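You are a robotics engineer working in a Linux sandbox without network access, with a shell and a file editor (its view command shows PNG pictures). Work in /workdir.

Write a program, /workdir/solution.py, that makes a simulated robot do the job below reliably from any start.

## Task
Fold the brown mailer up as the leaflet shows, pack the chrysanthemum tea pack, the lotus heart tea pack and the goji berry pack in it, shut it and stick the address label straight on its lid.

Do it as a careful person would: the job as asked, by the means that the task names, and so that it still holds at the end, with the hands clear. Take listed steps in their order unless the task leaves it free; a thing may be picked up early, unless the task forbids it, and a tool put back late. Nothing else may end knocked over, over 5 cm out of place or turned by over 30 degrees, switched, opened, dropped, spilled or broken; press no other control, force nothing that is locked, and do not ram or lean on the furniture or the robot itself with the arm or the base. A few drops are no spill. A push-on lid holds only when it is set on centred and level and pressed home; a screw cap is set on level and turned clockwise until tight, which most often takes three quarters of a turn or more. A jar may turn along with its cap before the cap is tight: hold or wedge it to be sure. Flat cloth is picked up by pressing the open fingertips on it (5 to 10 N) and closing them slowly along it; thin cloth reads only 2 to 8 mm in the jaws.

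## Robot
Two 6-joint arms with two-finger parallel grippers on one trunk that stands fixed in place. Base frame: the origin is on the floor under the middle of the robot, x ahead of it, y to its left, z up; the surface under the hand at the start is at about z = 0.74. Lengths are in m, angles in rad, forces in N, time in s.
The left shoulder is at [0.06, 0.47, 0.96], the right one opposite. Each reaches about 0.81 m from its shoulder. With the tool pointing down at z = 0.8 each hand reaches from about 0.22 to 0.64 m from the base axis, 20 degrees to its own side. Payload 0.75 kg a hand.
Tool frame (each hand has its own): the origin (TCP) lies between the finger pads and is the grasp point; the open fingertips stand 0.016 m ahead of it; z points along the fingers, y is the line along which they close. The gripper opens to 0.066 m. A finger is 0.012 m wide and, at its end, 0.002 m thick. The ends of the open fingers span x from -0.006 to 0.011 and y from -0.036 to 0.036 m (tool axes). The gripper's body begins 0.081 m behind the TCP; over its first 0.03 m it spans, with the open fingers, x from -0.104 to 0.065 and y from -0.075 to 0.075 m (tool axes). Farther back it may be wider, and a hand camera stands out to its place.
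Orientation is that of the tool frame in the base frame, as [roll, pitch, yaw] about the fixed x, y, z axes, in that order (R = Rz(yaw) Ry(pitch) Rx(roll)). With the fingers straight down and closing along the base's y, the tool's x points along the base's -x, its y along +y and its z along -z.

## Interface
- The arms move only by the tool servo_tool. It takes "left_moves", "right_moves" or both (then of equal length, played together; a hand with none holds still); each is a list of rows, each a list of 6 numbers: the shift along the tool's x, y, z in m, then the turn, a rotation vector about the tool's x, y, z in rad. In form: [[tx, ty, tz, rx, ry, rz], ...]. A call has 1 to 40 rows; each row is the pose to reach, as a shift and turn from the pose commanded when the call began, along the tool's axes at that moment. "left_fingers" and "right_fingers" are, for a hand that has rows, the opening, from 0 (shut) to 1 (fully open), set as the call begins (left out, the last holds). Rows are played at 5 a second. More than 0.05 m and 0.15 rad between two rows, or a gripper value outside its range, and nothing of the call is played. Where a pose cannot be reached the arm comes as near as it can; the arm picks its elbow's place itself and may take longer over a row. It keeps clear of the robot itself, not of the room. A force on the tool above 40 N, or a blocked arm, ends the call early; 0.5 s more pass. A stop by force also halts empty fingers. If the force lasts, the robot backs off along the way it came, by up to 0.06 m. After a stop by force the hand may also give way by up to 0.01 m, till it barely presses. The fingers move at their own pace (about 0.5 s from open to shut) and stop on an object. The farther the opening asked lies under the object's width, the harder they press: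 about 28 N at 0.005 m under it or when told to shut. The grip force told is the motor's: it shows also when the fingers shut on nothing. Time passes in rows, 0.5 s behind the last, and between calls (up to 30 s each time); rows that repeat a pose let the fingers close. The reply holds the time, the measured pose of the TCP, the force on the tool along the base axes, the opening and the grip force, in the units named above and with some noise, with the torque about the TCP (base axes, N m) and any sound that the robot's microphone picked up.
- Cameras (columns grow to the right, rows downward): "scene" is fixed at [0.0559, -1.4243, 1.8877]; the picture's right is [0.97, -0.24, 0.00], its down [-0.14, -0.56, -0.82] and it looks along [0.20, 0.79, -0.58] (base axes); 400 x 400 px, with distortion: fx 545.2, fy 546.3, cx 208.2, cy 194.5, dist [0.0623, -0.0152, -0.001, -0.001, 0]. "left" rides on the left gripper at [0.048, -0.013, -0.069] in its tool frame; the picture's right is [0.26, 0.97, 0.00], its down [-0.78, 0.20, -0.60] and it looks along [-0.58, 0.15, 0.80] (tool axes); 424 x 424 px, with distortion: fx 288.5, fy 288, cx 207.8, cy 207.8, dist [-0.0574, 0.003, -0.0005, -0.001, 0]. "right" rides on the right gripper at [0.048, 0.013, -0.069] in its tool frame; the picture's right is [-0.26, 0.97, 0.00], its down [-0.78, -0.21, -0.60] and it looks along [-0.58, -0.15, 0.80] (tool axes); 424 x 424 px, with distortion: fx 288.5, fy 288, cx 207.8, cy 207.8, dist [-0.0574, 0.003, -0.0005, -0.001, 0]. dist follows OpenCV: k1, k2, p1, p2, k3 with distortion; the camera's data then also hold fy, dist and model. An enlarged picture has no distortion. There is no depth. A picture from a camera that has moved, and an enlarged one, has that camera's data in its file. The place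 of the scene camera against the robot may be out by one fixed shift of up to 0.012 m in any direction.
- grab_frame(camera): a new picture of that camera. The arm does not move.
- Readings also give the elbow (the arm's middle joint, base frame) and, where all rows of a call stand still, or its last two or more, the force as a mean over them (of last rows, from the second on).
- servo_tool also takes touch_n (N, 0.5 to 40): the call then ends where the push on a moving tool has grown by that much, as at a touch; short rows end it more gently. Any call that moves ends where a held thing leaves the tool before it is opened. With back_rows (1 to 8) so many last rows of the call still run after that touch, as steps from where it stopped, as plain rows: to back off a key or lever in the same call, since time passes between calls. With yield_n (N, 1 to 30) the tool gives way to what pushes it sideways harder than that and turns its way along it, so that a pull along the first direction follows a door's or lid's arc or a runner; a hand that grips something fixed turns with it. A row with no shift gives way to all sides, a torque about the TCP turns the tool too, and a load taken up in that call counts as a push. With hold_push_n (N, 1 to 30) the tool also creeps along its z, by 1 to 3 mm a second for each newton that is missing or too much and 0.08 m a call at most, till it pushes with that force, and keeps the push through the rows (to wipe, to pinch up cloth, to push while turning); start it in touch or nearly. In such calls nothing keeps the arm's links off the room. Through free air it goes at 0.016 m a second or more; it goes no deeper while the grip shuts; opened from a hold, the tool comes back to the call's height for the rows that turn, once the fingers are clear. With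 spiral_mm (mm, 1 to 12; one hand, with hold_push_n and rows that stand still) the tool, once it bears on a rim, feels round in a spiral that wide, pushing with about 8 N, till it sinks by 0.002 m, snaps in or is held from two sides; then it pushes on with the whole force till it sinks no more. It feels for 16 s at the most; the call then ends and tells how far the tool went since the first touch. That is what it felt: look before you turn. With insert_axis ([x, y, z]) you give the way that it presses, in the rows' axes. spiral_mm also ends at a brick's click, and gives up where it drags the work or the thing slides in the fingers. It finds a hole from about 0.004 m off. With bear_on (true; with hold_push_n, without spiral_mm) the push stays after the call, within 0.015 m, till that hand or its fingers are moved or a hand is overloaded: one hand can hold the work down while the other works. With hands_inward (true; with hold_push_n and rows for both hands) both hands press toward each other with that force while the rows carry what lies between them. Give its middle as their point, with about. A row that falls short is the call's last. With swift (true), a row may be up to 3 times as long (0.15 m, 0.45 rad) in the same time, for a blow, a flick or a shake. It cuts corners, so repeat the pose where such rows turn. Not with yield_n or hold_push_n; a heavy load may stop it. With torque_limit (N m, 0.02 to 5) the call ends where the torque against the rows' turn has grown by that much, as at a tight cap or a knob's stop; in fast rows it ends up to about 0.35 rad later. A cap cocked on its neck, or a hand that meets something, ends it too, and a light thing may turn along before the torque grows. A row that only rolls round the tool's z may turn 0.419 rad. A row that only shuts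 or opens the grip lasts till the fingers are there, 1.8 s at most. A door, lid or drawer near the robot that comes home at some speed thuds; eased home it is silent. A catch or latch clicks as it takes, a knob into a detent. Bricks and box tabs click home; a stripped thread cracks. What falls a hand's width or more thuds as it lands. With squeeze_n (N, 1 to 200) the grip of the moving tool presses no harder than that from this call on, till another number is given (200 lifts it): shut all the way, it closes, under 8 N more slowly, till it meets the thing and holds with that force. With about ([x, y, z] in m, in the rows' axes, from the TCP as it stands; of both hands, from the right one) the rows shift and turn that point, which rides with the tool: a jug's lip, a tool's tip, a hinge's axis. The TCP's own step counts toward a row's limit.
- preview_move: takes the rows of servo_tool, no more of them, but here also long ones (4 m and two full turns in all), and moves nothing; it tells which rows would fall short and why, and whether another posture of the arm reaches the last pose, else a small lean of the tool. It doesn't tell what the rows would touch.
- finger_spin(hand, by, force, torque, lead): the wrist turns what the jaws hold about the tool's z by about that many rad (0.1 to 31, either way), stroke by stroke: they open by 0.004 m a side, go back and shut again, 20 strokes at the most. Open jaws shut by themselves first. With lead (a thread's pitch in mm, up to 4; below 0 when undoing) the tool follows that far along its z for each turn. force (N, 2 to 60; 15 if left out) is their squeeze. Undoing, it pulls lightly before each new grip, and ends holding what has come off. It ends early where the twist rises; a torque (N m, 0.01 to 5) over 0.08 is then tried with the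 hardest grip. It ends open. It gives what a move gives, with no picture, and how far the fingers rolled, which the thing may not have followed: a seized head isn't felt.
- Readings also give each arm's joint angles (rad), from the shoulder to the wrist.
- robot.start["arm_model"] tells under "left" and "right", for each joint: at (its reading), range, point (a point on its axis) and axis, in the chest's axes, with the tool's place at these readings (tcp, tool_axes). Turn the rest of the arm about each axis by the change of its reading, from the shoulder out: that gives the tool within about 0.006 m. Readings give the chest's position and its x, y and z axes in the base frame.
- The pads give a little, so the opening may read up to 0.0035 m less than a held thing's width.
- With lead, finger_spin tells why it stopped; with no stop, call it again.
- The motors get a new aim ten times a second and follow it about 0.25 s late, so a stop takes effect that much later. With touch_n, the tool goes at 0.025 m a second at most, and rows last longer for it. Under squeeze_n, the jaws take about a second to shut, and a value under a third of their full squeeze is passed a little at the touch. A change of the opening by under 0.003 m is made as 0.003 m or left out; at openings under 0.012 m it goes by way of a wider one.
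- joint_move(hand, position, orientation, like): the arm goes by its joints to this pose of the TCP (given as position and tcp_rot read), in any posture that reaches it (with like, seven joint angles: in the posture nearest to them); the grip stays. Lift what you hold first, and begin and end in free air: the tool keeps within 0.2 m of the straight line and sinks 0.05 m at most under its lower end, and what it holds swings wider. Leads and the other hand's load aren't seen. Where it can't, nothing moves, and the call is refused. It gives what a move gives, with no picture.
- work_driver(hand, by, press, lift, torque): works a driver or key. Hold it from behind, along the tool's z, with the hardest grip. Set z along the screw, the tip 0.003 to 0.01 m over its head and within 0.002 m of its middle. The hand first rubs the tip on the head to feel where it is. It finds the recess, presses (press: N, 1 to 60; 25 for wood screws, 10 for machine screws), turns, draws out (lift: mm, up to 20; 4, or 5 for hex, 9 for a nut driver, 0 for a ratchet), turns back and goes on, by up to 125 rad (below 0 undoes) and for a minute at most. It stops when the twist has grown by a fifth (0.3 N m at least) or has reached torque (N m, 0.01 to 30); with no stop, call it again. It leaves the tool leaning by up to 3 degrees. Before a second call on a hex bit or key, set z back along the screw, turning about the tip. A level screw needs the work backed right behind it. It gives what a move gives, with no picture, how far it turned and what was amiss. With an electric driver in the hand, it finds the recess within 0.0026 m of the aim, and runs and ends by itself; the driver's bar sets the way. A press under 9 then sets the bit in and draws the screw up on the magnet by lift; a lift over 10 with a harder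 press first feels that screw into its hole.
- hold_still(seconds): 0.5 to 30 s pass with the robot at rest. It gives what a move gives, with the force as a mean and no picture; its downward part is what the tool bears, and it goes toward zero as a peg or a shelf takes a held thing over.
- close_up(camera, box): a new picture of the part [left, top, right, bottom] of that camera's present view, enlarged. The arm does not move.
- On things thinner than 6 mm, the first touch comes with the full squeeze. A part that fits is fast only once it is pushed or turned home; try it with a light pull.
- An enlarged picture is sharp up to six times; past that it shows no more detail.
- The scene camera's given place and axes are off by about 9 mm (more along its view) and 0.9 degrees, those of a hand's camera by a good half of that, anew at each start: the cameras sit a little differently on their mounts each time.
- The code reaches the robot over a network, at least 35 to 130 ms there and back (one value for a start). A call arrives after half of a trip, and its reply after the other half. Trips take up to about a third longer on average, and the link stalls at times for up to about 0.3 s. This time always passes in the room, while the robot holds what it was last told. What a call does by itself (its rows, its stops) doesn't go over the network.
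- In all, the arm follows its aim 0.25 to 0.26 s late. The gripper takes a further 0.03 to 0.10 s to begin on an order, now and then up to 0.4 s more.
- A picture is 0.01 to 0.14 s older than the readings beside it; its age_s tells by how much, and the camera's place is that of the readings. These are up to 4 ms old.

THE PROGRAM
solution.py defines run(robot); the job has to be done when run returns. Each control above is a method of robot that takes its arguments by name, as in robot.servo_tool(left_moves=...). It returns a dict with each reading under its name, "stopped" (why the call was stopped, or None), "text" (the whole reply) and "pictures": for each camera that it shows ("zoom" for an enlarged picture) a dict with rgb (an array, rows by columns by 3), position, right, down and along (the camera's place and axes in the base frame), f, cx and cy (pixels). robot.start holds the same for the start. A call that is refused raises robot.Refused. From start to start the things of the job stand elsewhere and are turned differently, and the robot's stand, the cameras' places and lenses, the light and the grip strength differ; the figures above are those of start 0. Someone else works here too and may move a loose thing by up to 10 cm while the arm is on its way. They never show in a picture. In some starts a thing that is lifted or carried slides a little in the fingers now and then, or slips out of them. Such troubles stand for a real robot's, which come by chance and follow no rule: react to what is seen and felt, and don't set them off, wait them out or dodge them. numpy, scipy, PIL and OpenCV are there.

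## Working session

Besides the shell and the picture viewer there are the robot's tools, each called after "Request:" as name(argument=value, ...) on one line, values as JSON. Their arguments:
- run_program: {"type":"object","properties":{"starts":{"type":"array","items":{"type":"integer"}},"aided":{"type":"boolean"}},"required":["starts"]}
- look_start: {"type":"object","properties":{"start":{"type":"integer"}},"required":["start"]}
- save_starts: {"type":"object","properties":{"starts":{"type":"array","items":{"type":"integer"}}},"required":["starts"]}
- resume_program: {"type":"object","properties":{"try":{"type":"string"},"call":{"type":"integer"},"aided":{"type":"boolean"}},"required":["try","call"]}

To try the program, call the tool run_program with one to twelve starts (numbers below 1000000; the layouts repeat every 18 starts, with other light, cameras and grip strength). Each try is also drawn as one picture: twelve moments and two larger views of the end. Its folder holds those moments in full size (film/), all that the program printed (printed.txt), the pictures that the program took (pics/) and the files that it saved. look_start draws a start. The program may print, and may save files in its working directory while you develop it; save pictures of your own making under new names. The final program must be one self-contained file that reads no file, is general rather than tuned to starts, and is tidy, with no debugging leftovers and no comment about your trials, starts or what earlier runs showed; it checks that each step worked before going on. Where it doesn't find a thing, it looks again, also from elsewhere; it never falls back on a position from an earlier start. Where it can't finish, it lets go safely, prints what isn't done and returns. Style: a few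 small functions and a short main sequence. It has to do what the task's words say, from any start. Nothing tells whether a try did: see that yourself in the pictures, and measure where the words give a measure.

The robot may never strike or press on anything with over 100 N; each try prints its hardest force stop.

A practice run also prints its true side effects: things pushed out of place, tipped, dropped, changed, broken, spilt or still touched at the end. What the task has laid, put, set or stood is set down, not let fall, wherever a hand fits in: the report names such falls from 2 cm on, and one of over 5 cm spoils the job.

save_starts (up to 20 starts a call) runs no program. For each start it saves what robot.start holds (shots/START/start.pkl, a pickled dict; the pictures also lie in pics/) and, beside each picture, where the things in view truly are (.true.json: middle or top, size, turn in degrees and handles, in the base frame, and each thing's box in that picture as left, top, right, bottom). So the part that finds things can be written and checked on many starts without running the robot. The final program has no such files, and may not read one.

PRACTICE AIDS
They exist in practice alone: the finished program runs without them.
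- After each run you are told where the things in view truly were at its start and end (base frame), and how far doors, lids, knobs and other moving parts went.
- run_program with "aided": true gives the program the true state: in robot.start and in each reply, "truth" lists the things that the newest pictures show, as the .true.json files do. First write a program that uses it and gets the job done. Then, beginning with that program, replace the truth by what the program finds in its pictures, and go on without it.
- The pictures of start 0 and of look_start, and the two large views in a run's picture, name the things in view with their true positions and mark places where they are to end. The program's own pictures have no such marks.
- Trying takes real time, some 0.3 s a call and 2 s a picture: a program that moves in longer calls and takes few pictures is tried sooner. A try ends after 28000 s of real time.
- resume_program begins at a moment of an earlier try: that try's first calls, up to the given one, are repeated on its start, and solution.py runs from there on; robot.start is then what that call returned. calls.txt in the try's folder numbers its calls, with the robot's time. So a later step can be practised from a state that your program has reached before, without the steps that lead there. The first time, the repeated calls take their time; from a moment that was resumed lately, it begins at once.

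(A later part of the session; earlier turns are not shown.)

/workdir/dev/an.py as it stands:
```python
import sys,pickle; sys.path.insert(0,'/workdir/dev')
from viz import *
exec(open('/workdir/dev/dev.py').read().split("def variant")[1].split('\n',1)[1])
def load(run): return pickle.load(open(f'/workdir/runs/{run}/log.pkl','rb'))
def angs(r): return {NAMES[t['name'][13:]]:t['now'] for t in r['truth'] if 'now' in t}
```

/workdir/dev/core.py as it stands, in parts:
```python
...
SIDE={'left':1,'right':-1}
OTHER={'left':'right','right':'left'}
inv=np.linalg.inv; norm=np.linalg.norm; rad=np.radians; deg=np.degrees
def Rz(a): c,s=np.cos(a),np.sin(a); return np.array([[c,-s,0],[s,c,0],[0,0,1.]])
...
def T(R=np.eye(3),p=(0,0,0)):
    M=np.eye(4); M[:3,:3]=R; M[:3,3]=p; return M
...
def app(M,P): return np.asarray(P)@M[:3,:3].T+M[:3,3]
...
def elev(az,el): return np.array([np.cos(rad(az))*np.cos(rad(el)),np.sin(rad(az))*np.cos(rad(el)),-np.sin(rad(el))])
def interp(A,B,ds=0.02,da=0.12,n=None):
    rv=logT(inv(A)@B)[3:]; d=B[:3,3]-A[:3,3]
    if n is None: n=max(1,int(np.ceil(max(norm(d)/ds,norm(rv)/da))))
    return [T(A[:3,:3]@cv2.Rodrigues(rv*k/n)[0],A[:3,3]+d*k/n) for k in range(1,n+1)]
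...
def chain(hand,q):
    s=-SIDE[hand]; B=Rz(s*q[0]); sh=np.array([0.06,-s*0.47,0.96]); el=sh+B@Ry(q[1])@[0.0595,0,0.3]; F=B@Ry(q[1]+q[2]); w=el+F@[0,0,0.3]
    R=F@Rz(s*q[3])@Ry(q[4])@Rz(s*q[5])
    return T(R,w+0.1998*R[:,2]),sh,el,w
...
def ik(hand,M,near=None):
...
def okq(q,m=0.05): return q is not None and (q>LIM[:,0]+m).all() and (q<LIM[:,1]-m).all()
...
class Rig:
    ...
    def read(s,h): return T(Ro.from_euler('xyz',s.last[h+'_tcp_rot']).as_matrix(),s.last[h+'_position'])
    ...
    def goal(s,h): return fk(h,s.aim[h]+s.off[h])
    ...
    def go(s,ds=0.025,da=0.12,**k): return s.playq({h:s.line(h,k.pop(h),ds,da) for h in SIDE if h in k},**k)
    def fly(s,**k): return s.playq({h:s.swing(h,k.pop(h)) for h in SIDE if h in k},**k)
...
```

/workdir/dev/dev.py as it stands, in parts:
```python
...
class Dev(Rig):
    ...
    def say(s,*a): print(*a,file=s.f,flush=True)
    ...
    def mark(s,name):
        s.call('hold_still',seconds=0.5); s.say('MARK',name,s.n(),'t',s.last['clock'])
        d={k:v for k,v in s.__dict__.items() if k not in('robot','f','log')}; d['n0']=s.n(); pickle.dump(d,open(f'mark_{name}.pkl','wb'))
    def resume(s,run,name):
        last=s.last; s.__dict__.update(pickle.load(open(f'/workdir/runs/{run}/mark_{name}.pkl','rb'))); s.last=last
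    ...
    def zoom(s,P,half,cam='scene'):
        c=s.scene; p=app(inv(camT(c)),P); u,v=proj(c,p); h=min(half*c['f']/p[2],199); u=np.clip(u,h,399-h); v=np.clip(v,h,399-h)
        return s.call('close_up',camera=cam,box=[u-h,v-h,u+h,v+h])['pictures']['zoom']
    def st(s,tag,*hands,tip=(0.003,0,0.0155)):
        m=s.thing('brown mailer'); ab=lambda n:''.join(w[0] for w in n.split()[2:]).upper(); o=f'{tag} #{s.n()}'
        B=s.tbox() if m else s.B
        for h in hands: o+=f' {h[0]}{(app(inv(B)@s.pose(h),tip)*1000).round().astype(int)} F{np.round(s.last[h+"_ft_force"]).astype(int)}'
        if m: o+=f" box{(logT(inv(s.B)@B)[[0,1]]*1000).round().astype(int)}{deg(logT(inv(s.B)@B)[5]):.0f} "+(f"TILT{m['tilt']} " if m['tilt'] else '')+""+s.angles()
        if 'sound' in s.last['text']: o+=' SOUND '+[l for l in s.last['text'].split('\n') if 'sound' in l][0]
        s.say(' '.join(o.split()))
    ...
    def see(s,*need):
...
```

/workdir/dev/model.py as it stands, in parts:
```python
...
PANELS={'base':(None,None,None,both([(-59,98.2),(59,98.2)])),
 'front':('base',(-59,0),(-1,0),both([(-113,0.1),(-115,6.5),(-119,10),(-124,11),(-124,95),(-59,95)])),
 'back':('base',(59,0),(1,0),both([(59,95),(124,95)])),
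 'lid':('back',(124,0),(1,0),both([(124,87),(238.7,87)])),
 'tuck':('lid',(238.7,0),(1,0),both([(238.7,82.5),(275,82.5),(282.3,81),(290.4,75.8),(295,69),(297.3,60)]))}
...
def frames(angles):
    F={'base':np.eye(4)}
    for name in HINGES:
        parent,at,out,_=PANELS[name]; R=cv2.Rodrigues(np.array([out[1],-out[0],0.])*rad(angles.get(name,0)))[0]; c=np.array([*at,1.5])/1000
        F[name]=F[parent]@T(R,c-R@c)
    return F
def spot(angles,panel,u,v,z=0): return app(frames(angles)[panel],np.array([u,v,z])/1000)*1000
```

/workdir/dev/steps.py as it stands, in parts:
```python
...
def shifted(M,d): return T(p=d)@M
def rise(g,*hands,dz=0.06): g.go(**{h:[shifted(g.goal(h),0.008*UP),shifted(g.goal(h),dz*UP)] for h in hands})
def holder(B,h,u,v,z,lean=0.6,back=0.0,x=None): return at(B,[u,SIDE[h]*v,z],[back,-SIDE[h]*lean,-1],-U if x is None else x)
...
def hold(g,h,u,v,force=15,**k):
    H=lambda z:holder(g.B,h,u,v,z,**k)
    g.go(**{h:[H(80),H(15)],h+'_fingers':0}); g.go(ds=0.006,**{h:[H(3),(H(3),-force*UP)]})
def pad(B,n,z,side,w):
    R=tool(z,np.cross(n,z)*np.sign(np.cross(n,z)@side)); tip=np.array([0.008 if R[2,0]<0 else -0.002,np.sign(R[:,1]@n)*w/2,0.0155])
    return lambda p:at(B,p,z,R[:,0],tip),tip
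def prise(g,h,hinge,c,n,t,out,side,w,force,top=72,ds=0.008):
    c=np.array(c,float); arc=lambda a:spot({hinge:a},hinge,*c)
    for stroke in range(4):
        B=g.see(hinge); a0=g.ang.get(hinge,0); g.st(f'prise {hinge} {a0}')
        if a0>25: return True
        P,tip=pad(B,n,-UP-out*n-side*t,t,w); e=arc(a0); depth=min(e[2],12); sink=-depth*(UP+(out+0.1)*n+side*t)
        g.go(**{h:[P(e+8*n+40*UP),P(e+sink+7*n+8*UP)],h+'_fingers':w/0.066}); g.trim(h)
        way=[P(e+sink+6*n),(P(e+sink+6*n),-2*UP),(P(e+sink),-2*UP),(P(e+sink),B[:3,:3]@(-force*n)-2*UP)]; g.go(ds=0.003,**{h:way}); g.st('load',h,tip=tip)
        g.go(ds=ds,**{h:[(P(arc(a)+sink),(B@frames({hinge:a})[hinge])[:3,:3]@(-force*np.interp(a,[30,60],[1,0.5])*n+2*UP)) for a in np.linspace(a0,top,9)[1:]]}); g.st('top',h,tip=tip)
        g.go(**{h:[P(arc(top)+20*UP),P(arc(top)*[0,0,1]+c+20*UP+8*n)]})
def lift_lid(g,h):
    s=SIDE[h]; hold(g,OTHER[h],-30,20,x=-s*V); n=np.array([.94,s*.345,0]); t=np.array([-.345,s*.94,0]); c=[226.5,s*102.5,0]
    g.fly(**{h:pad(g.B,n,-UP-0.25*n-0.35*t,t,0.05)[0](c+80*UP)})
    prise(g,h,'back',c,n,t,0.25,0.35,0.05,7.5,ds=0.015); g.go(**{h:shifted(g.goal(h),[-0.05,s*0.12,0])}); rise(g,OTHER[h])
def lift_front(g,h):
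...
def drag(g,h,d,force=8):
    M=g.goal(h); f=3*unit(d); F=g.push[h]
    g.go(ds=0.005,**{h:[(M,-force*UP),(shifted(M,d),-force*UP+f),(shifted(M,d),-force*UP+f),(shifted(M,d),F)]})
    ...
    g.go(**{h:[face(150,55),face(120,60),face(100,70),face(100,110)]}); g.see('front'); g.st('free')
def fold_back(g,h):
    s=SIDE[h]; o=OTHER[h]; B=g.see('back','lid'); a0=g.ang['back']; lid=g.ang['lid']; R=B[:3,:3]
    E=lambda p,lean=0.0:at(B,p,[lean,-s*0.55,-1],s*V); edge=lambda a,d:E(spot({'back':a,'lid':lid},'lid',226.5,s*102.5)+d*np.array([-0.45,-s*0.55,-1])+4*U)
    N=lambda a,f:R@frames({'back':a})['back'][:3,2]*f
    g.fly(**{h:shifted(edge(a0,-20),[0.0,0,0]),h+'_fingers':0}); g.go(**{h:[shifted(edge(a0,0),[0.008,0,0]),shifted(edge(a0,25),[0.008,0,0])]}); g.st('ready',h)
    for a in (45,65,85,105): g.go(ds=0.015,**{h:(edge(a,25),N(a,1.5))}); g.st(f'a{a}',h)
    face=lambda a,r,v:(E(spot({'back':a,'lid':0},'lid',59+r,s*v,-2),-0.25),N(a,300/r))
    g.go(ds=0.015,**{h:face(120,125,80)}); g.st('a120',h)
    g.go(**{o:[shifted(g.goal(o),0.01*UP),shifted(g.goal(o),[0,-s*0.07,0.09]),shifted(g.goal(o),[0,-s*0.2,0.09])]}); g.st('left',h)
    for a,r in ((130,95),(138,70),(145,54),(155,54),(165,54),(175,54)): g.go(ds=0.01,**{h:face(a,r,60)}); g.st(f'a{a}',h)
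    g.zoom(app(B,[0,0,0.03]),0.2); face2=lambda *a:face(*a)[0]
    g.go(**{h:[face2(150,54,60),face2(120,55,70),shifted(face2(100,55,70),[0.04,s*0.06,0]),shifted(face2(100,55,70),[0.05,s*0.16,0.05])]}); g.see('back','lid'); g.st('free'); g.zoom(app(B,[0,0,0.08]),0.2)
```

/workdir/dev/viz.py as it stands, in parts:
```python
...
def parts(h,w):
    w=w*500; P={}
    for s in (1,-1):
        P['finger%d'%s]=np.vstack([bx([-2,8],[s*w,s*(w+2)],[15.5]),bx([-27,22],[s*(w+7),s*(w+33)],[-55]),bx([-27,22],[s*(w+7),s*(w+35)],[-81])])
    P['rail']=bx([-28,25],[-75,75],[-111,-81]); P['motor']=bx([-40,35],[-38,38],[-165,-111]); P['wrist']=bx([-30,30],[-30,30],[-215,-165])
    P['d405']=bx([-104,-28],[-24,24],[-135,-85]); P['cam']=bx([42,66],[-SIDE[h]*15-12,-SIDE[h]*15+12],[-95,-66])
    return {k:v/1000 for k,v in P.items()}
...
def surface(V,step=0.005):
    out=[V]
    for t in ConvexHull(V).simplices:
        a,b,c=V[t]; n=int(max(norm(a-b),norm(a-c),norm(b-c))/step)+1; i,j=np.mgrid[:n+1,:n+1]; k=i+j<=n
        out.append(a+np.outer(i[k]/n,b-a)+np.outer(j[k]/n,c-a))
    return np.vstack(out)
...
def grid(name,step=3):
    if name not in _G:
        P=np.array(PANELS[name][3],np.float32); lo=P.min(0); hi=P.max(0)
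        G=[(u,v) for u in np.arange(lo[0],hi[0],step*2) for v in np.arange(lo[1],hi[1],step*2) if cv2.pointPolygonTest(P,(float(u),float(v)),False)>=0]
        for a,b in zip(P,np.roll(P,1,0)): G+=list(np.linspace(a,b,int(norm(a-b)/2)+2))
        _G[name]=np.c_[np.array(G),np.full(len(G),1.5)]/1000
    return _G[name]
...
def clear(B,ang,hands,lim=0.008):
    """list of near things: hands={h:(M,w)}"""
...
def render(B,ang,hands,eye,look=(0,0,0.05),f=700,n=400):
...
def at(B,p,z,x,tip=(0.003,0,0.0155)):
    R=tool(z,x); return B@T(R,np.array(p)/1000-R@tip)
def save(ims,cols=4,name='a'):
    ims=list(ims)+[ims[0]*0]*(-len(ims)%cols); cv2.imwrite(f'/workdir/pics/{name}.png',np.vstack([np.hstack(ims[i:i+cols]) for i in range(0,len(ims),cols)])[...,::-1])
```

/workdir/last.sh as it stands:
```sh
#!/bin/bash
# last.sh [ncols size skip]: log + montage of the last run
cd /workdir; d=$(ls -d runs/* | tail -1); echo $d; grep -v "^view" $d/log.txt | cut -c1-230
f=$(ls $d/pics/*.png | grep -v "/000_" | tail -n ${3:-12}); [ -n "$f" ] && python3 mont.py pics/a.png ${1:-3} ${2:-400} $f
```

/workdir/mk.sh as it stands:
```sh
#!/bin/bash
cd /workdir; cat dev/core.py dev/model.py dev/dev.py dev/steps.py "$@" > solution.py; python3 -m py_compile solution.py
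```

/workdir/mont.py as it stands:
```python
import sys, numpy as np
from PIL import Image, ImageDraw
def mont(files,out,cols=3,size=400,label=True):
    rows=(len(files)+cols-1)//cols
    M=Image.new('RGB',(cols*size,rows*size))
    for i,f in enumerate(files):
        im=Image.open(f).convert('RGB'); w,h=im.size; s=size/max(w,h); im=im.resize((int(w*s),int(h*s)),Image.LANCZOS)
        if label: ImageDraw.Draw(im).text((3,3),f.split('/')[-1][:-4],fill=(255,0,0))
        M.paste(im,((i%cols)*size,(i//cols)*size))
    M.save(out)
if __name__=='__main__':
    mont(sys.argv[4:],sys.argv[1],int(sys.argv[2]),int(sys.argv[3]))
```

View /workdir/runs/022_start3/film.png

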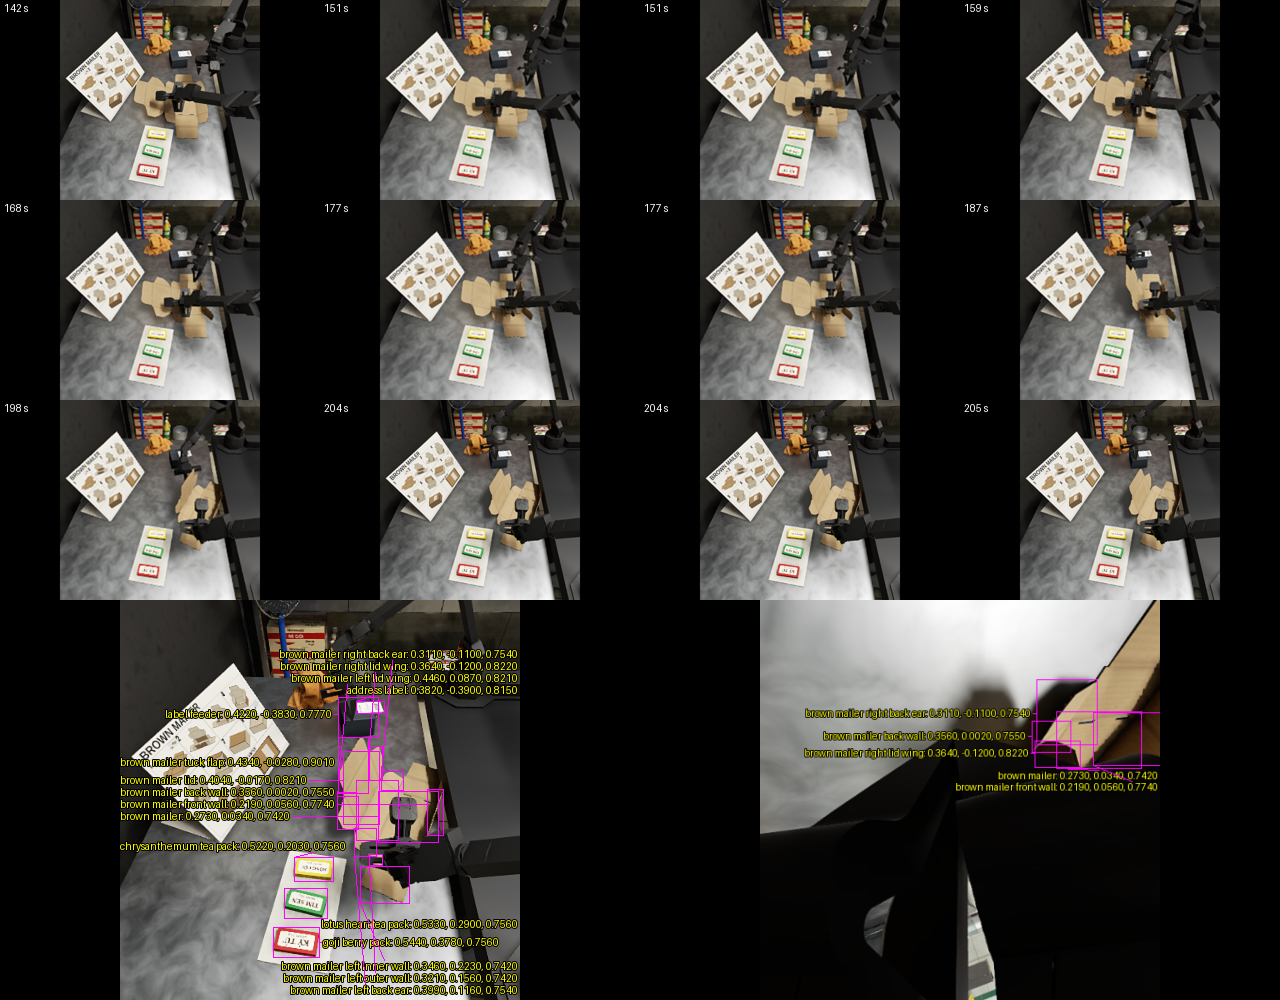

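```bash
cd /workdir; cat > dev/an15.py <<'E'
from an import *
L=load('022_start3'); 
import pickle
d=pickle.load(open('/workdir/runs/021_start3/mark_C.pkl','rb'))
ims=[]
for i,(n,k,r) in enumerate(L):
    if 'pose' not in r or 'truth' not in r: continue
    m=[t for t in r['truth'] if t['name']=='brown mailer']
    if not m or n!='servo_tool': continue
    m=m[0]; B=d['fix']@T(Rz(rad(m['yaw']+90)),[m['centre'][0],m['centre'][1],0.74]); A=angs(r)
    H={h:(r['pose'][h],0.0) for h in SIDE}
    print(i,{k:round(v) for k,v in A.items() if abs(v)>2},clear(B,A,H))
    if 5<=i<=9: ims.append(render(B,A,H,np.array([0.1,-0.6,0.3]),look=(0.05,0,0.1),f=600)); ims.append(render(B,A,H,np.array([-0.5,0.3,0.4]),look=(0.05,0,0.1),f=600))
save(ims[:8])
E
cd dev; python3 an15.py
```

```text
1 {'back': 24, 'front': 88, 'fearL': -38, 'fearR': -40} ['l.finger1-base:1', 'l.finger-1-base:1']
3 {'back': 24, 'front': 88, 'fearL': -38} ['l.finger1-base:1', 'l.finger-1-base:1']
4 {'back': 21, 'front': 88, 'fearL': -38} ['l.finger1-base:1', 'l.finger-1-base:1', 'r.finger1-wingR:-3']
5 {'wingR': 4, 'back': 42, 'front': 88, 'lid': 2, 'fearL': -38} ['l.finger1-base:1', 'l.finger-1-base:1', 'r.finger1-wingR:-2']
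6 {'wingR': 4, 'back': 59, 'front': 88, 'lid': 7, 'fearL': -38} ['l.finger1-base:1', 'l.finger-1-base:1', 'l.rail-lid:6', 'l.rail-wingL:0', 'r.finger1-wingR:-2']
7 {'wingR': 5, 'back': 54, 'front': 87, 'lid': 39, 'fearL': -38} ['l.finger1-base:1', 'l.finger-1-base:1', 'l.rail-lid:-1', 'l.rail-wingL:-1', 'r.finger1-lid:2', 'r.finger1-wingR:-2']
8 {'back': 55, 'front': 87, 'lid': 38, 'fearL': -38, 'wingL': -3} ['l.finger1-base:1', 'l.finger-1-base:0', 'l.rail-front:5', 'l.rail-lid:2', 'l.rail-fearL:5', 'l.rail-wingL:2', 'r.finger1-lid:-1', 'r.finger1-wingR:-2']
9 {'back': 58, 'lid': 35, 'front': 88, 'wingL': -3} ['l.finger1-base:2', 'l.finger-1-base:0', 'l.rail-front:3', 'l.rail-lid:-0', 'l.rail-wingL:-3', 'r.finger1-lid:-2', 'r.finger1-tuck:3', 'r.finger1-wingR:-2', 'r.finger-1-lid:1']
10 {'lid': 33, 'back': 50, 'fearL': -38, 'wingL': -3} ['r.finger1-lid:-10', 'r.finger1-tuck:-7', 'r.finger1-wingR:-10', 'r.finger-1-lid:-2', 'r.rail-tuck:6', 'r.d405-tuck:5']
11 {'lid': 32, 'back': 52, 'wingL': -3, 'fearL': -38} ['r.finger1-lid:-2', 'r.finger1-wingR:-4', 'r.d405-tuck:-10']
12 {'lid': 60, 'back': 28, 'fearL': -38, 'wingL': -3} ['r.finger1-lid:-3', 'r.finger1-wingR:-4', 'r.d405-tuck:-9']
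13 {'lid': 78, 'back': 11, 'fearL': -38} ['r.finger1-lid:1', 'r.finger1-wingR:1', 'r.d405-tuck:-3']
14 {'lid': 83, 'back': 11, 'fearL': -38} ['r.d405-tuck:4']
15 {'lid': 89, 'back': 6, 'fearL': -38, 'tuck': -3} ['r.d405-tuck:4']
16 {'lid': 89, 'back': 10, 'fearL': -38, 'tuck': -2} []
18 {'fearL': -38, 'wingL': -3, 'front': 91} []
```

```bash
cd /workdir
cat > dev/plan.py <<'E'
"""fast offline clearance"""
from viz import *
from functools import lru_cache
UP=np.array([0,0,1.]); U=np.array([1.,0,0]); V=np.array([0,1.,0]); TAG={'left':'L','right':'R'}
def place(x,y,yaw=0): return T(Rz(rad(yaw)),[x,y,0.74])
@lru_cache(None)
def hulls(h,w):
    P=parts(h,w); out={}
    for k,v in P.items():
        E=np.unique(ConvexHull(v).equations.round(6),axis=0); out[k]=(E,v,surface(v,0.012))
    return out
def cloud(B,ang):
    F=frames(ang); P=[app(B@F[n],grid(n)) for n in PANELS]; return np.vstack(P),np.concatenate([[i]*len(p) for i,p in enumerate(P)])
PN=list(PANELS)
def gaps(B,ang,h,M,w=0.,other=None,C=None,tipfree=0.014):
    """sorted list (gap mm, what); points within tipfree of a finger tip are left out"""
    P,I=C or cloud(B,ang); Q=app(inv(M),P); out=[]
    keep=np.minimum(norm(Q-[0.003,w/2,0.0155],axis=1),norm(Q-[0.003,-w/2,0.0155],axis=1))>tipfree
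    keep&=norm(Q-[0,0,-0.08],axis=1)<0.2; Q=Q[keep]; I=I[keep]
    q=ik(h,M)
    if not okq(q): out.append((-50,'REACH'))
    else:
        wr=chain(h,q)[3]; out.append((min(60,(0.604-norm(wr-[0.06,SIDE[h]*0.47,0.96]))*1000),'reach'))
        if abs(q[4])<0.25: out.append((abs(q[4])*40,'sing'))
        out.append((min(60,(3.05-abs(q[5]))*100),'roll'))
    for k,(E,v,S) in hulls(h,round(w,3)).items():
        if len(Q):
            d=(Q@E[:,:3].T+E[:,3]).max(1); i=d.argmin(); out.append((d[i]*1000-1.5,f'{k[:4]}-{PN[I[i]]}'))
        W=app(M,S)
        if 'fing' in k: out.append((app(M,v[4:])[:,2].min()*1000-740,'fing-table'))
        else: out.append((W[:,2].min()*1000-740,k+'-table'))
        out.append((np.maximum(W[:,0]-0.16,W[:,2]-0.833).min()*1000-20,k+'-platform'))
        if other is not None:
            Wo=app(inv(other[0]),W); out+=[((Wo@Eo[:,:3].T+Eo[:,3]).max(1).min()*1000-15,f'{k[:4]}-OTHER.{ko[:4]}') for ko,(Eo,_,_) in hulls(OTHER[h],round(other[1],3)).items()]
    return sorted(out)
def show(tag,G,lim=12):
    seen={}
    for d,k in G:
        if d<lim: seen.setdefault(k,d)
    print(tag,' '.join(f'{k}:{d:.0f}' for k,d in list(seen.items())[:6]) or f'ok {G[0][1]}:{G[0][0]:.0f}')
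def lean(B,p,lu,lv,az,tip=(0.003,0,0.0155)):
    """tool whose body leans by lu, lv (tangents); x axis toward azimuth az"""
    return at(B,p,[-lu,-lv,-1],elev(az,0),tip)
def search(B,ang,h,p,w=0.,other=None,tip=(0.003,0,0.0155),azs=range(0,360,30),L=np.arange(-1,1.01,0.25),top=5,skip=()):
    C=cloud(B,ang); R=[]
    for az in azs:
        best=None
        for lu in L:
            for lv in L:
                M=lean(B,p,lu,lv,az,tip)
                if not okq(ik(h,M)): continue
                G=[g for g in gaps(B,ang,h,M,w,other,C) if not any(s in g[1] for s in skip)]; sc=min(d*(3 if k.startswith('fing') and d>0 else 1) for d,k in G)
                if best is None or sc>best[0]: best=(sc,az,lu,lv,G)
        if best: R.append(best)
    for sc,az,lu,lv,G in sorted(R,key=lambda r:-r[0])[:top]: show(f'  {sc:.0f} az{az} lu{lu:.2f} lv{lv:.2f}',G,20)
E
cat > dev/p1.py <<'E'
from plan import *
import time
B=place(0.37,0)
for az,lv,u,v in ((270,0.7,-25,140),(0,0.6,-25,150),(180,0.6,-25,150),(90,0.7,-25,140)):
    H=lean(B,[u,v,3],0,lv,az); print('holder',az)
    for a in (90,120,150,165): show(a,gaps(B,{'back':a},'left',H))
H=lean(B,[-25,140,3],0,0.7,270)
t=time.time()
for a,r,v in ((90,150,100),(110,130,95),(125,100,85),(140,70,70),(150,55,50),(165,55,40)):
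    ang={'back':a}; p=spot(ang,'back',59+r,-v,-1); print(a,r,p); search(B,ang,'right',p,other=(H,0.),azs=range(0,360,45),L=np.arange(-.9,.91,.3),top=4)
print(time.time()-t)
E
cd dev; python3 p1.py
```

```text
holder 270
90 fing-outerL:5
120 cam-wingL:-6 fing-outerL:5
150 fing-outerL:5
165 fing-outerL:5
holder 0
90 fing-outerL:4
120 rail-wingL:-7 fing-outerL:4
150 fing-outerL:4
165 fing-outerL:4
holder 180
90 fing-outerL:4
120 rail-wingL:-7 fing-outerL:4
150 fing-outerL:4
165 fing-outerL:4
holder 90
90 fing-outerL:5
120 d405-wingL:-10 fing-outerL:5
150 fing-outerL:5
165 fing-wingL:5 fing-outerL:6
90 150 [  61.5 -100.   151.5]
  5 az180 lu0.90 lv-0.60 fing-wingR:2 reach:20
  4 az270 lu0.90 lv-0.60 fing-wingR:1 fing-lid:7 reach:20
  1 az90 lu0.90 lv-0.60 fing-wingR:0
  1 az0 lu0.90 lv-0.60 fing-wingR:0
110 130 [ 16.89 -95.   124.52]
  15 az135 lu0.90 lv-0.60 fing-wingR:5 fing-lid:7
  13 az180 lu0.90 lv-0.60 fing-wingR:4
  13 az270 lu0.60 lv-0.00 fing-wingR:4 reach:19
  13 az315 lu0.90 lv-0.60 fing-wingR:4 fing-lid:7
125 100 [  3.69 -85.    84.85]
  25 az270 lu0.90 lv-0.30 fing-wingR:8
  22 az90 lu0.90 lv-0.30 fing-wingR:7
  21 az180 lu0.90 lv-0.30 fing-wingR:7 fing-lid:7
  19 az0 lu0.90 lv-0.30 fing-lid:6 fing-wingR:7
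140 70 [  6.98 -70.    48.41]
  20 az270 lu0.60 lv-0.30 fing-lid:7
  20 az90 lu0.60 lv-0.00 fing-lid:7 fing-back:7
  19 az180 lu0.90 lv-0.60 fing-lid:6
  19 az0 lu0.60 lv-0.00 fing-lid:6
150 55 [ 12.62 -50.    31.17]
  21 az135 lu0.30 lv-0.00 fing-back:7
  21 az315 lu0.30 lv-0.00 fing-back:7
  19 az0 lu0.30 lv-0.00 fing-back:6 fing-lid:7
  19 az180 lu0.30 lv-0.00 fing-back:6 fing-lid:7
165 55 [  6.52 -40.    18.15]
  23 az315 lu0.30 lv-0.00 fing-lid:8 fing-back:8
  23 az135 lu0.30 lv-0.00 fing-lid:8 fing-back:8
  20 az90 lu0.30 lv-0.00 fing-back:7
  20 az270 lu0.30 lv-0.00 fing-back:7
7.22294807434082
```

```bash
cd /workdir; cat > dev/p1.py <<'E'
from plan import *
exec(open('steps.py').read())
B=place(0.31,0); s=-1; n=np.array([.94,s*.345,0]); t=np.array([-.345,s*.94,0]); c=[226.5,s*102.5,0]
H=holder(B,'left',-45,15,3,x=V)
P,tip=pad(B,n,-UP-0.25*n-0.35*t,t,0.05); sink=-12*(UP+0.35*n+0.35*t)
print(P(np.array(c))[:3,:3])
for a in (0,30,60,80,90,100,110):
  for lid in (0,10):
    ang={'back':a-lid*0.6,'lid':lid}; M=P(spot({'back':a},'back',*c)+sink*(a>0))
    show(f'{a} {lid} R',gaps(B,ang,'right',M,0.05,(H,0.))); show('      L',gaps(B,ang,'left',H))
B=place(0.37,0); H=lean(B,[0,190,3],0,0.45,270)
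for a in (60,100,120,140,165): show(a,gaps(B,{'back':a},'left',H,0.066))
for az in (90,270):
  for a,r,v,z,lu,lv in ((40,150,115,-22,0,.55),(60,150,112,-18,.3,.55),(80,150,110,-8,.7,.55),(95,150,100,-2,.85,.55),(110,130,85,-1,.85,.5),(125,100,60,-1,.7,.4),(140,70,40,-1,.5,.3),(150,55,30,-1,.3,.3),(165,55,30,-1,.2,.3)):
    for lid in (0,10):
        ang={'back':a-lid*(r-65)/r*(r>65),'lid':lid}; p=spot({'back':a},'back',59+r,-v,z); show(f'{az} {a} {lid}',gaps(B,ang,'right',lean(B,p,lu,-lv,az),0.,(H,0.066)))
E
cd dev; python3 p1.py
```

```text
[[-0.33 -0.94 -0.1 ]
 [-0.89  0.26  0.38]
 [-0.33  0.22 -0.92]]
0 0 R fing-wingR:6
      L fing-base:4 rail-platform:10
0 10 R fing-wingR:6
      L fing-base:4 rail-platform:10
30 0 R fing-wingR:-1
      L fing-base:4 rail-platform:10
30 10 R fing-wingR:0
      L fing-base:4 rail-platform:10
60 0 R fing-wingR:-0
      L fing-base:4 rail-platform:10
60 10 R fing-wingR:-0
      L fing-base:4 rail-platform:10
80 0 R fing-wingR:-1
      L fing-base:4 rail-platform:10
80 10 R fing-wingR:-0
      L fing-base:4 rail-platform:10
90 0 R fing-wingR:-1
      L fing-base:4 rail-platform:10
90 10 R fing-wingR:-1
      L fing-base:4 rail-platform:10
100 0 R fing-wingR:-1
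      L fing-base:4 rail-lid:5 rail-platform:10
100 10 R fing-wingR:-1
      L fing-base:4 rail-lid:6 rail-platform:10
110 0 R fing-wingR:-1
      L rail-lid:-12 moto-tuck:1 wris-tuck:4 fing-base:4 d405-tuck:9 rail-platform:10
110 10 R fing-wingR:-1 fing-tuck:9
      L rail-lid:-10 moto-tuck:-0 wris-tuck:2 fing-base:4 d405-tuck:6 rail-platform:10
60 fing-innerL:6
100 fing-innerL:6
120 fing-innerL:6
140 fing-innerL:6
165 fing-innerL:6
90 40 0 fing-wingR:-6
90 40 10 fing-wingR:-6
90 60 0 fing-wingR:5
90 60 10 fing-wingR:6
90 80 0 fing-wingR:4
90 80 10 fing-wingR:4
90 95 0 fing-wingR:1 fing-lid:6
90 95 10 fing-wingR:2 fing-lid:7
90 110 0 fing-wingR:4
90 110 10 fing-wingR:5
90 125 0 fing-lid:6
90 125 10 fing-lid:6
90 140 0 fing-lid:6
90 140 10 fing-lid:6
90 150 0 fing-lid:5 fing-back:6
90 150 10 fing-lid:5 fing-back:6
90 165 0 fing-back:5
90 165 10 fing-back:5
270 40 0 fing-wingR:-7
270 40 10 fing-wingR:-6
270 60 0 fing-wingR:5
270 60 10 fing-wingR:6
270 80 0 fing-wingR:4 reach:11
270 80 10 fing-wingR:5 reach:11
270 95 0 fing-wingR:3 fing-lid:7
270 95 10 fing-wingR:3 fing-lid:7
270 110 0 fing-wingR:6
270 110 10 fing-wingR:6
270 125 0 fing-lid:6
270 125 10 fing-lid:7
270 140 0 fing-lid:7
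270 140 10 fing-lid:7
270 150 0 fing-back:5
270 150 10 fing-back:5
270 165 0 fing-back:5
270 165 10 fing-back:5
```

```bash
cd /workdir; cp dev/steps.py dev/steps_v1.py; python3 - <<'E'
s=open('dev/steps.py').read()
s=s[:s.index('def fold_back')]
s=s.replace("hold(g,OTHER[h],-30,20,x=-s*V)","hold(g,OTHER[h],-45,15,x=-s*V)")
s=s.replace("prise(g,h,'back',c,n,t,0.25,0.35,0.05,7.5,ds=0.015); g.go(**{h:shifted(g.goal(h),[-0.05,s*0.12,0])}); rise(g,OTHER[h])","prise(g,h,'back',c,n,t,0.25,0.35,0.05,7.5,top=98,ds=0.015); g.go(**{h:shifted(g.goal(h),[-0.05,s*0.12,0])})")
s=s.replace("np.interp(a,[30,60],[1,0.5])","np.interp(a,[30,60,80],[1,0.5,0.2])").replace("np.linspace(a0,top,9)","np.linspace(a0,top,int(top/8))")
s=s.replace("""        g.go(**{h:[P(arc(top)+20*UP),P(arc(top)*[0,0,1]+c+20*UP+8*n)]})""","""        g.go(**{h:[P(arc(min(top,70))+sink),P(arc(min(top,70))+20*UP),P(arc(min(top,70))*[0,0,1]+c+20*UP+8*n)]})""")
s+='''def tipat(B,h,p,lu,lv,az,tip=(0.003,0,0.0155)):
    s=SIDE[h]; return at(B,np.array(p)*[1,s,1],[-lu,-s*lv,-1],elev(s*az,0),tip)
def press(g,h,u,v,lu,lv,az,force,w=0,z=3):
    H=lambda z:tipat(g.B,h,[u,v,z],lu,lv,az)
    g.fly(**{h:H(110),h+'_fingers':w}); g.go(**{h:H(z+12)}); g.go(ds=0.006,**{h:[H(z),(H(z),-force*UP)]})
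def fold_back(g,h,top=163):
    s=SIDE[h]; o=OTHER[h]; press(g,o,0,190,0,0.45,-90,24,1); B=g.see('back','lid'); a0=g.ang['back']; lid=g.ang['lid']; R=B[:3,:3]
    edge=lambda a,d,out=4:tipat(B,h,spot({'back':a,'lid':lid},'lid',226.5+out,102.5)+d*np.array([0,-0.55,-1]),0,0.55,-90)
    N=lambda a,f:R@frames({'back':a})['back'][:3,2]*f
    g.fly(**{h:edge(a0,-30,14),h+'_fingers':0}); g.go(**{h:[edge(a0,0,18),edge(a0,25,22),edge(a0,25,10)]}); g.st('ready',h)
    K=[(60,150,108,-14,.3,.55),(80,150,105,-8,.7,.55),(95,150,98,-2,.85,.55),(110,130,80,-1,.85,.5),(125,100,55,-1,.7,.4),(140,70,30,-1,.5,.3),(150,55,20,-1,.3,.3),(top,55,20,-1,.2,.3)]
    key=lambda a,r,v,z,lu,lv:tipat(B,h,spot({'back':a},'back',59+r,v,z),lu,lv,-90)
    for k in K: g.go(ds=0.012,**{h:(key(*k),N(k[0],300/k[1]))}); g.st(f'a{k[0]}',h)
    g.zoom(app(B,[0,0,0.03]),0.2)
    g.go(**{h:[key(*k) for k in [(150,55,20,-1,.3,.3),(125,55,50,-1,.7,.4),(100,60,80,-3,.85,.55),(80,90,150,-20,.7,.7),(80,150,220,-20,.5,.7)]]}); g.see('back','lid'); g.st('free'); g.zoom(app(B,[0,0,0.08]),0.2)
'''
open('dev/steps.py','w').write(s)
E
cat > dev/e.py <<'E'
def main(g):
    g.resume('014_start3','A'); lift_lid(g,'right'); g.see('back'); g.st('lid'); rise(g,'left',dz=0.02)
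    hold(g,'left',0,10,force=8,x=V); drag(g,'left',[0.06,0,0]); rise(g,'left',dz=0.1); g.see('back'); g.say(g.B[:3,3]); g.mark('B')
    fold_back(g,'right'); g.mark('back')
E
./mk.sh dev/e.py
```

```text
(no output)
```

Request:
resume_program(try="014_start3", call=34, aided=true)

```text
start 3: the program ran to its end; ended at 118 s after 58 calls; force stops 1, the hardest at 43 N; side effects: tp box left inner is still touched; picture: runs/023_start3/film.png
truly, at the start (base frame, m): brown mailer middle [0.328, -0.001, 0.741], turned -94.0 degrees; chrysanthemum tea pack middle [0.521, 0.203, 0.756], turned -4.0 degrees; brown mailer inside top [0.332, -0.001, 0.743], turned -94.0 degrees; lotus heart tea pack middle [0.532, 0.29, 0.756], turned -11.0 degrees; goji berry pack middle [0.543, 0.378, 0.756], turned -5.0 degrees; address label middle [0.382, -0.39, 0.815], turned -79.0 degrees; brown mailer left inner wall middle [0.34, 0.201, 0.742], turned to -0.0 degrees (shut 90.0, open 0.0); brown mailer left wall top middle [0.338, 0.165, 0.742], turned to -0.0 degrees (shut 90.0, open 0.0); brown mailer left outer wall middle [0.336, 0.13, 0.741], turned to 0.0 degrees (shut 90.0, open 0.0); brown mailer right front ear middle [0.23, -0.117, 0.741], turned to -0.0 degrees (shut 90.0, open 0.0); brown mailer right outer wall middle [0.32, -0.132, 0.741], turned to 0.0 degrees (shut 90.0, open 0.0); brown mailer front wall middle [0.237, 0.005, 0.741], turned to 0.0 degrees (shut 90.0, open 0.0); brown mailer right wall top middle [0.318, -0.168, 0.741], turned to -0.0 degrees (shut 90.0, open 0.0); brown mailer left back ear middle [0.425, 0.114, 0.741], turned to 0.0 degrees (shut 90.0, open 0.0); brown mailer left front ear middle [0.245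, 0.125, 0.741], turned to -0.0 degrees (shut 90.0, open 0.0); brown mailer right inner wall middle [0.316, -0.203, 0.741], turned to -0.0 degrees (shut 90.0, open 0.0)
truly, at the end (base frame, m): brown mailer middle [0.367, -0.028, 0.742], turned -92.0 degrees; chrysanthemum tea pack middle [0.521, 0.203, 0.756], turned -4.0 degrees; brown mailer inside top [0.371, -0.028, 0.743], turned -92.0 degrees; lotus heart tea pack middle [0.532, 0.29, 0.756], turned -11.0 degrees; goji berry pack middle [0.543, 0.378, 0.756], turned -5.0 degrees; address label middle [0.382, -0.39, 0.815], turned -79.0 degrees; brown mailer left inner wall middle [0.372, 0.174, 0.741], turned to 0.1 degrees (shut 90.0, open 0.0); brown mailer left wall top middle [0.371, 0.139, 0.742], turned to -0.2 degrees (shut 90.0, open 0.0); brown mailer left outer wall middle [0.37, 0.103, 0.742], turned to 0.0 degrees (shut 90.0, open 0.0); brown mailer left front ear middle [0.28, 0.095, 0.742], turned to 0.0 degrees (shut 90.0, open 0.0); brown mailer left back ear middle [0.456, 0.09, 0.757], turned to -0.0 degrees (shut 90.0, open 0.0); brown mailer right lid wing middle [0.529, -0.144, 0.803], turned to 1.3 degrees (shut 90.0, open 0.0); label feeder middle [0.422, -0.383, 0.777], turned -79.0 degrees; brown mailer right back ear middle [0.449, -0.152, 0.757], turned to -0.0 degrees (shut 90.0, open 0.0); brown mailer left lid wing middle [0.536, 0.078, 0.802], turned to 0.0 degrees (shut 90.0, open 0.0); tea board middle [0.532, 0.29, 0.744], turned -7.0 degrees
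truly, parts that move: brown mailer left inner wall turns from 90 (shut) to 0 (open) degrees: -0 at the start, -0 to 0.2 on the way, 0.1 at the end; brown mailer left wall top turns from 90 (shut) to 0 (open) degrees: -0 at the start, -0.2 to -0 on the way, -0.2 at the end; brown mailer left outer wall turns from 90 (shut) to 0 (open) degrees: 0 at the start, 0 to 0.1 on the way, 0 at the end; brown mailer right front ear turns from 90 (shut) to 0 (open) degrees: -0 at the start, -0 to -0 on the way, 0 at the end; brown mailer right outer wall turns from 90 (shut) to 0 (open) degrees: 0 at the start, 0 to 0 on the way, 0 at the end; brown mailer front wall turns from 90 (shut) to 0 (open) degrees: 0 at the start, 0 to 0.4 on the way, 0.4 at the end; brown mailer right wall top turns from 90 (shut) to 0 (open) degrees: -0 at the start, -0 to -0 on the way, 0 at the end; brown mailer left back ear turns from 90 (shut) to 0 (open) degrees: 0 at the start, 0 to 0 on the way, -0 at the end
```

```bash
cd /workdir; ./last.sh 4 400 4
```

```text
runs/023_start3
prise back -0.0 #38 box[0 0]0
load #44 r[ 225 -103 0] F[14 2 1] box[0 0]0
top #45 r[ 38 -103 165] F[ 5 4 -1] box[-1 0]0 back=2
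prise back 2.2 #47 box[0 0]0 back=2
load #53 r[ 226 -100 0] F[13 0 1] box[0 0]0 back=2
top #54 r[ 37 -99 158] F[7 4 0] box[0 0]0 back=94 lid=9 wingR=4
prise back 35.6 #56 box[0 0]0 back=36
lid #58 box[0 0]0 back=36
[ 0.373 -0.022  0.74 ]
MARK B 65 t 86.9
unseen ('back', 'lid')
STOP stopped in row 3 (left hand): the force on the tool passed its limit at 43 N (the readings are from after the stop); the commanded pose is now the measured one
ready #75 r[215 -85 92] F[12 5 -2] box[0 0]-1 back=30
a60 #76 r[ 152 -105 142] F[10 4 0] box[0 0]-1 back=30
a80 #77 r[ 96 -103 166] F[-11 -6 -1] box[0 0]-1 back=30
a95 #78 r[ 50 -98 168] F[9 4 0] box[0 0]-1 back=30
a110 #79 r[ 18 -78 140] F[ 7 4 -1] box[0 0]-1 back=30
a125 #80 r[ 4 -53 98] F[2 0 1] box[0 0]-1 back=30
a140 #81 r[ 7 -30 60] F[-5 -6 1] box[0 0]-1 back=30
a150 #82 r[ 12 -19 40] F[ 7 6 -3] box[0 0]-1 back=30
a163 #83 r[ 9 -20 28] F[ 7 6 -2] box[0 0]-1 back=30
unseen ('back', 'lid')
free #90 box[0 0]0
MARK back 92 t 118.4
```

```bash
cd /workdir; cat > dev/an15.py <<'E'
from an import *
L=load('023_start3')
import pickle
d=pickle.load(open('/workdir/runs/023_start3/mark_B.pkl','rb'))
print(d['ang'])
for i,(n,k,r) in enumerate(L):
    if i<28 or i>44 or 'pose' not in r: continue
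    m=[t for t in r['truth'] if t['name']=='brown mailer']
    B=d['B']
    print(i+34,n,r['stopped'] and 'STOP',{k:round(v) for k,v in angs(r).items() if abs(v)>1},'R',(app(inv(B)@r['pose']['right'],TIP)*1000).round(),(app(inv(B)@r['goal']['right'],TIP)*1000).round(),'L',(app(inv(B)@r['pose']['left'],TIP)*1000).round(),r['state']['left_ft_force'],bool(m))
E
cd dev; python3 an15.py
```

```text
{'outerR': 0.0, 'topR': -0.0, 'topL': -0.0, 'outerL': 0.0, 'innerR': -0.0, 'innerL': -0.0, 'fearR': 0.0, 'bearR': 0.0, 'fearL': 0.0, 'bearL': -0.0, 'front': 0.4, 'wingR': 1.3, 'lid': -0.6, 'back': 33.3, 'tuck': -0.2, 'wingL': 0.0}
62 servo_tool None {'back': 33} R [ 106. -211.  184.] [ 103. -210.  185.] L [-5. 13.  6.] [-8.9, 8.2, 20.1] True
63 servo_tool None {'back': 33, 'wingR': 1} R [ 105. -211.  185.] [ 103. -210.  185.] L [-0. 20. 90.] [-0.4, 0.2, -3.6] True
64 close_up None {'back': 33, 'wingR': 1} R [ 105. -211.  185.] [ 103. -210.  185.] L [-0. 20. 90.] [-0.4, 0.2, -3.6] True
65 hold_still None {'back': 33, 'wingR': 1} R [ 105. -211.  185.] [ 103. -210.  185.] L [ 1. 20. 91.] [-0.2, 0.0, -2.4] True
66 servo_tool None {'wingR': 1} R [ 105. -211.  186.] [ 103. -210.  185.] L [ -3. 191. 101.] [4.1, -3.4, -2.2] True
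67 servo_tool None {'wingR': 1} R [ 105. -211.  186.] [ 103. -210.  185.] L [ -4. 192.   9.] [0.5, -0.8, 2.6] True
68 servo_tool None {'wingR': 1} R [ 105. -211.  186.] [ 103. -210.  185.] L [ -3. 192.   5.] [-6.4, 6.3, 35.0] True
69 close_up None {'wingR': 1} R [ 105. -211.  186.] [ 103. -210.  185.] L [ -3. 192.   5.] [-6.4, 6.3, 35.0] True
70 close_up None {'wingR': 1} R [ 105. -211.  186.] [ 103. -210.  185.] L [ -3. 192.   5.] [-6.4, 6.3, 35.0] True
71 grab_frame None {'wingR': 1} R [ 105. -211.  186.] [ 103. -210.  185.] L [ -3. 192.   5.] [-6.4, 6.3, 35.0] True
72 grab_frame None {'wingR': 1} R [ 105. -211.  186.] [ 103. -210.  185.] L [ -3. 192.   5.] [-6.4, 6.3, 35.0] True
73 grab_frame None {'wingR': 1} R [ 105. -211.  186.] [ 103. -210.  185.] L [ -3. 192.   5.] [-6.4, 6.3, 35.0] True
74 servo_tool STOP {'wingR': 1} R [ 112. -207.  179.] [ 103. -210.  185.] L [ -3. 192.   5.] [-1.7, 1.7, 8.8] True
75 servo_tool None {'wingR': 1, 'back': 30} R [214. -91.  92.] [ 112. -207.  179.] L [ -3. 191.   6.] [-0.4, 0.6, 1.7] True
76 servo_tool None {'wingR': 1, 'back': 30} R [ 151. -110.  142.] [210. -91.  72.] L [ -3. 191.   6.] [-0.4, 1.2, 1.8] True
77 servo_tool None {'wingR': 1, 'back': 30} R [  95. -107.  166.] [ 148. -110.  124.] L [ -3. 191.   6.] [0.2, -0.1, 2.0] True
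78 servo_tool None {'wingR': 1, 'back': 30} R [  49. -101.  168.] [  95. -107.  148.] L [ -3. 191.   6.] [-0.5, 1.5, 1.3] True
```

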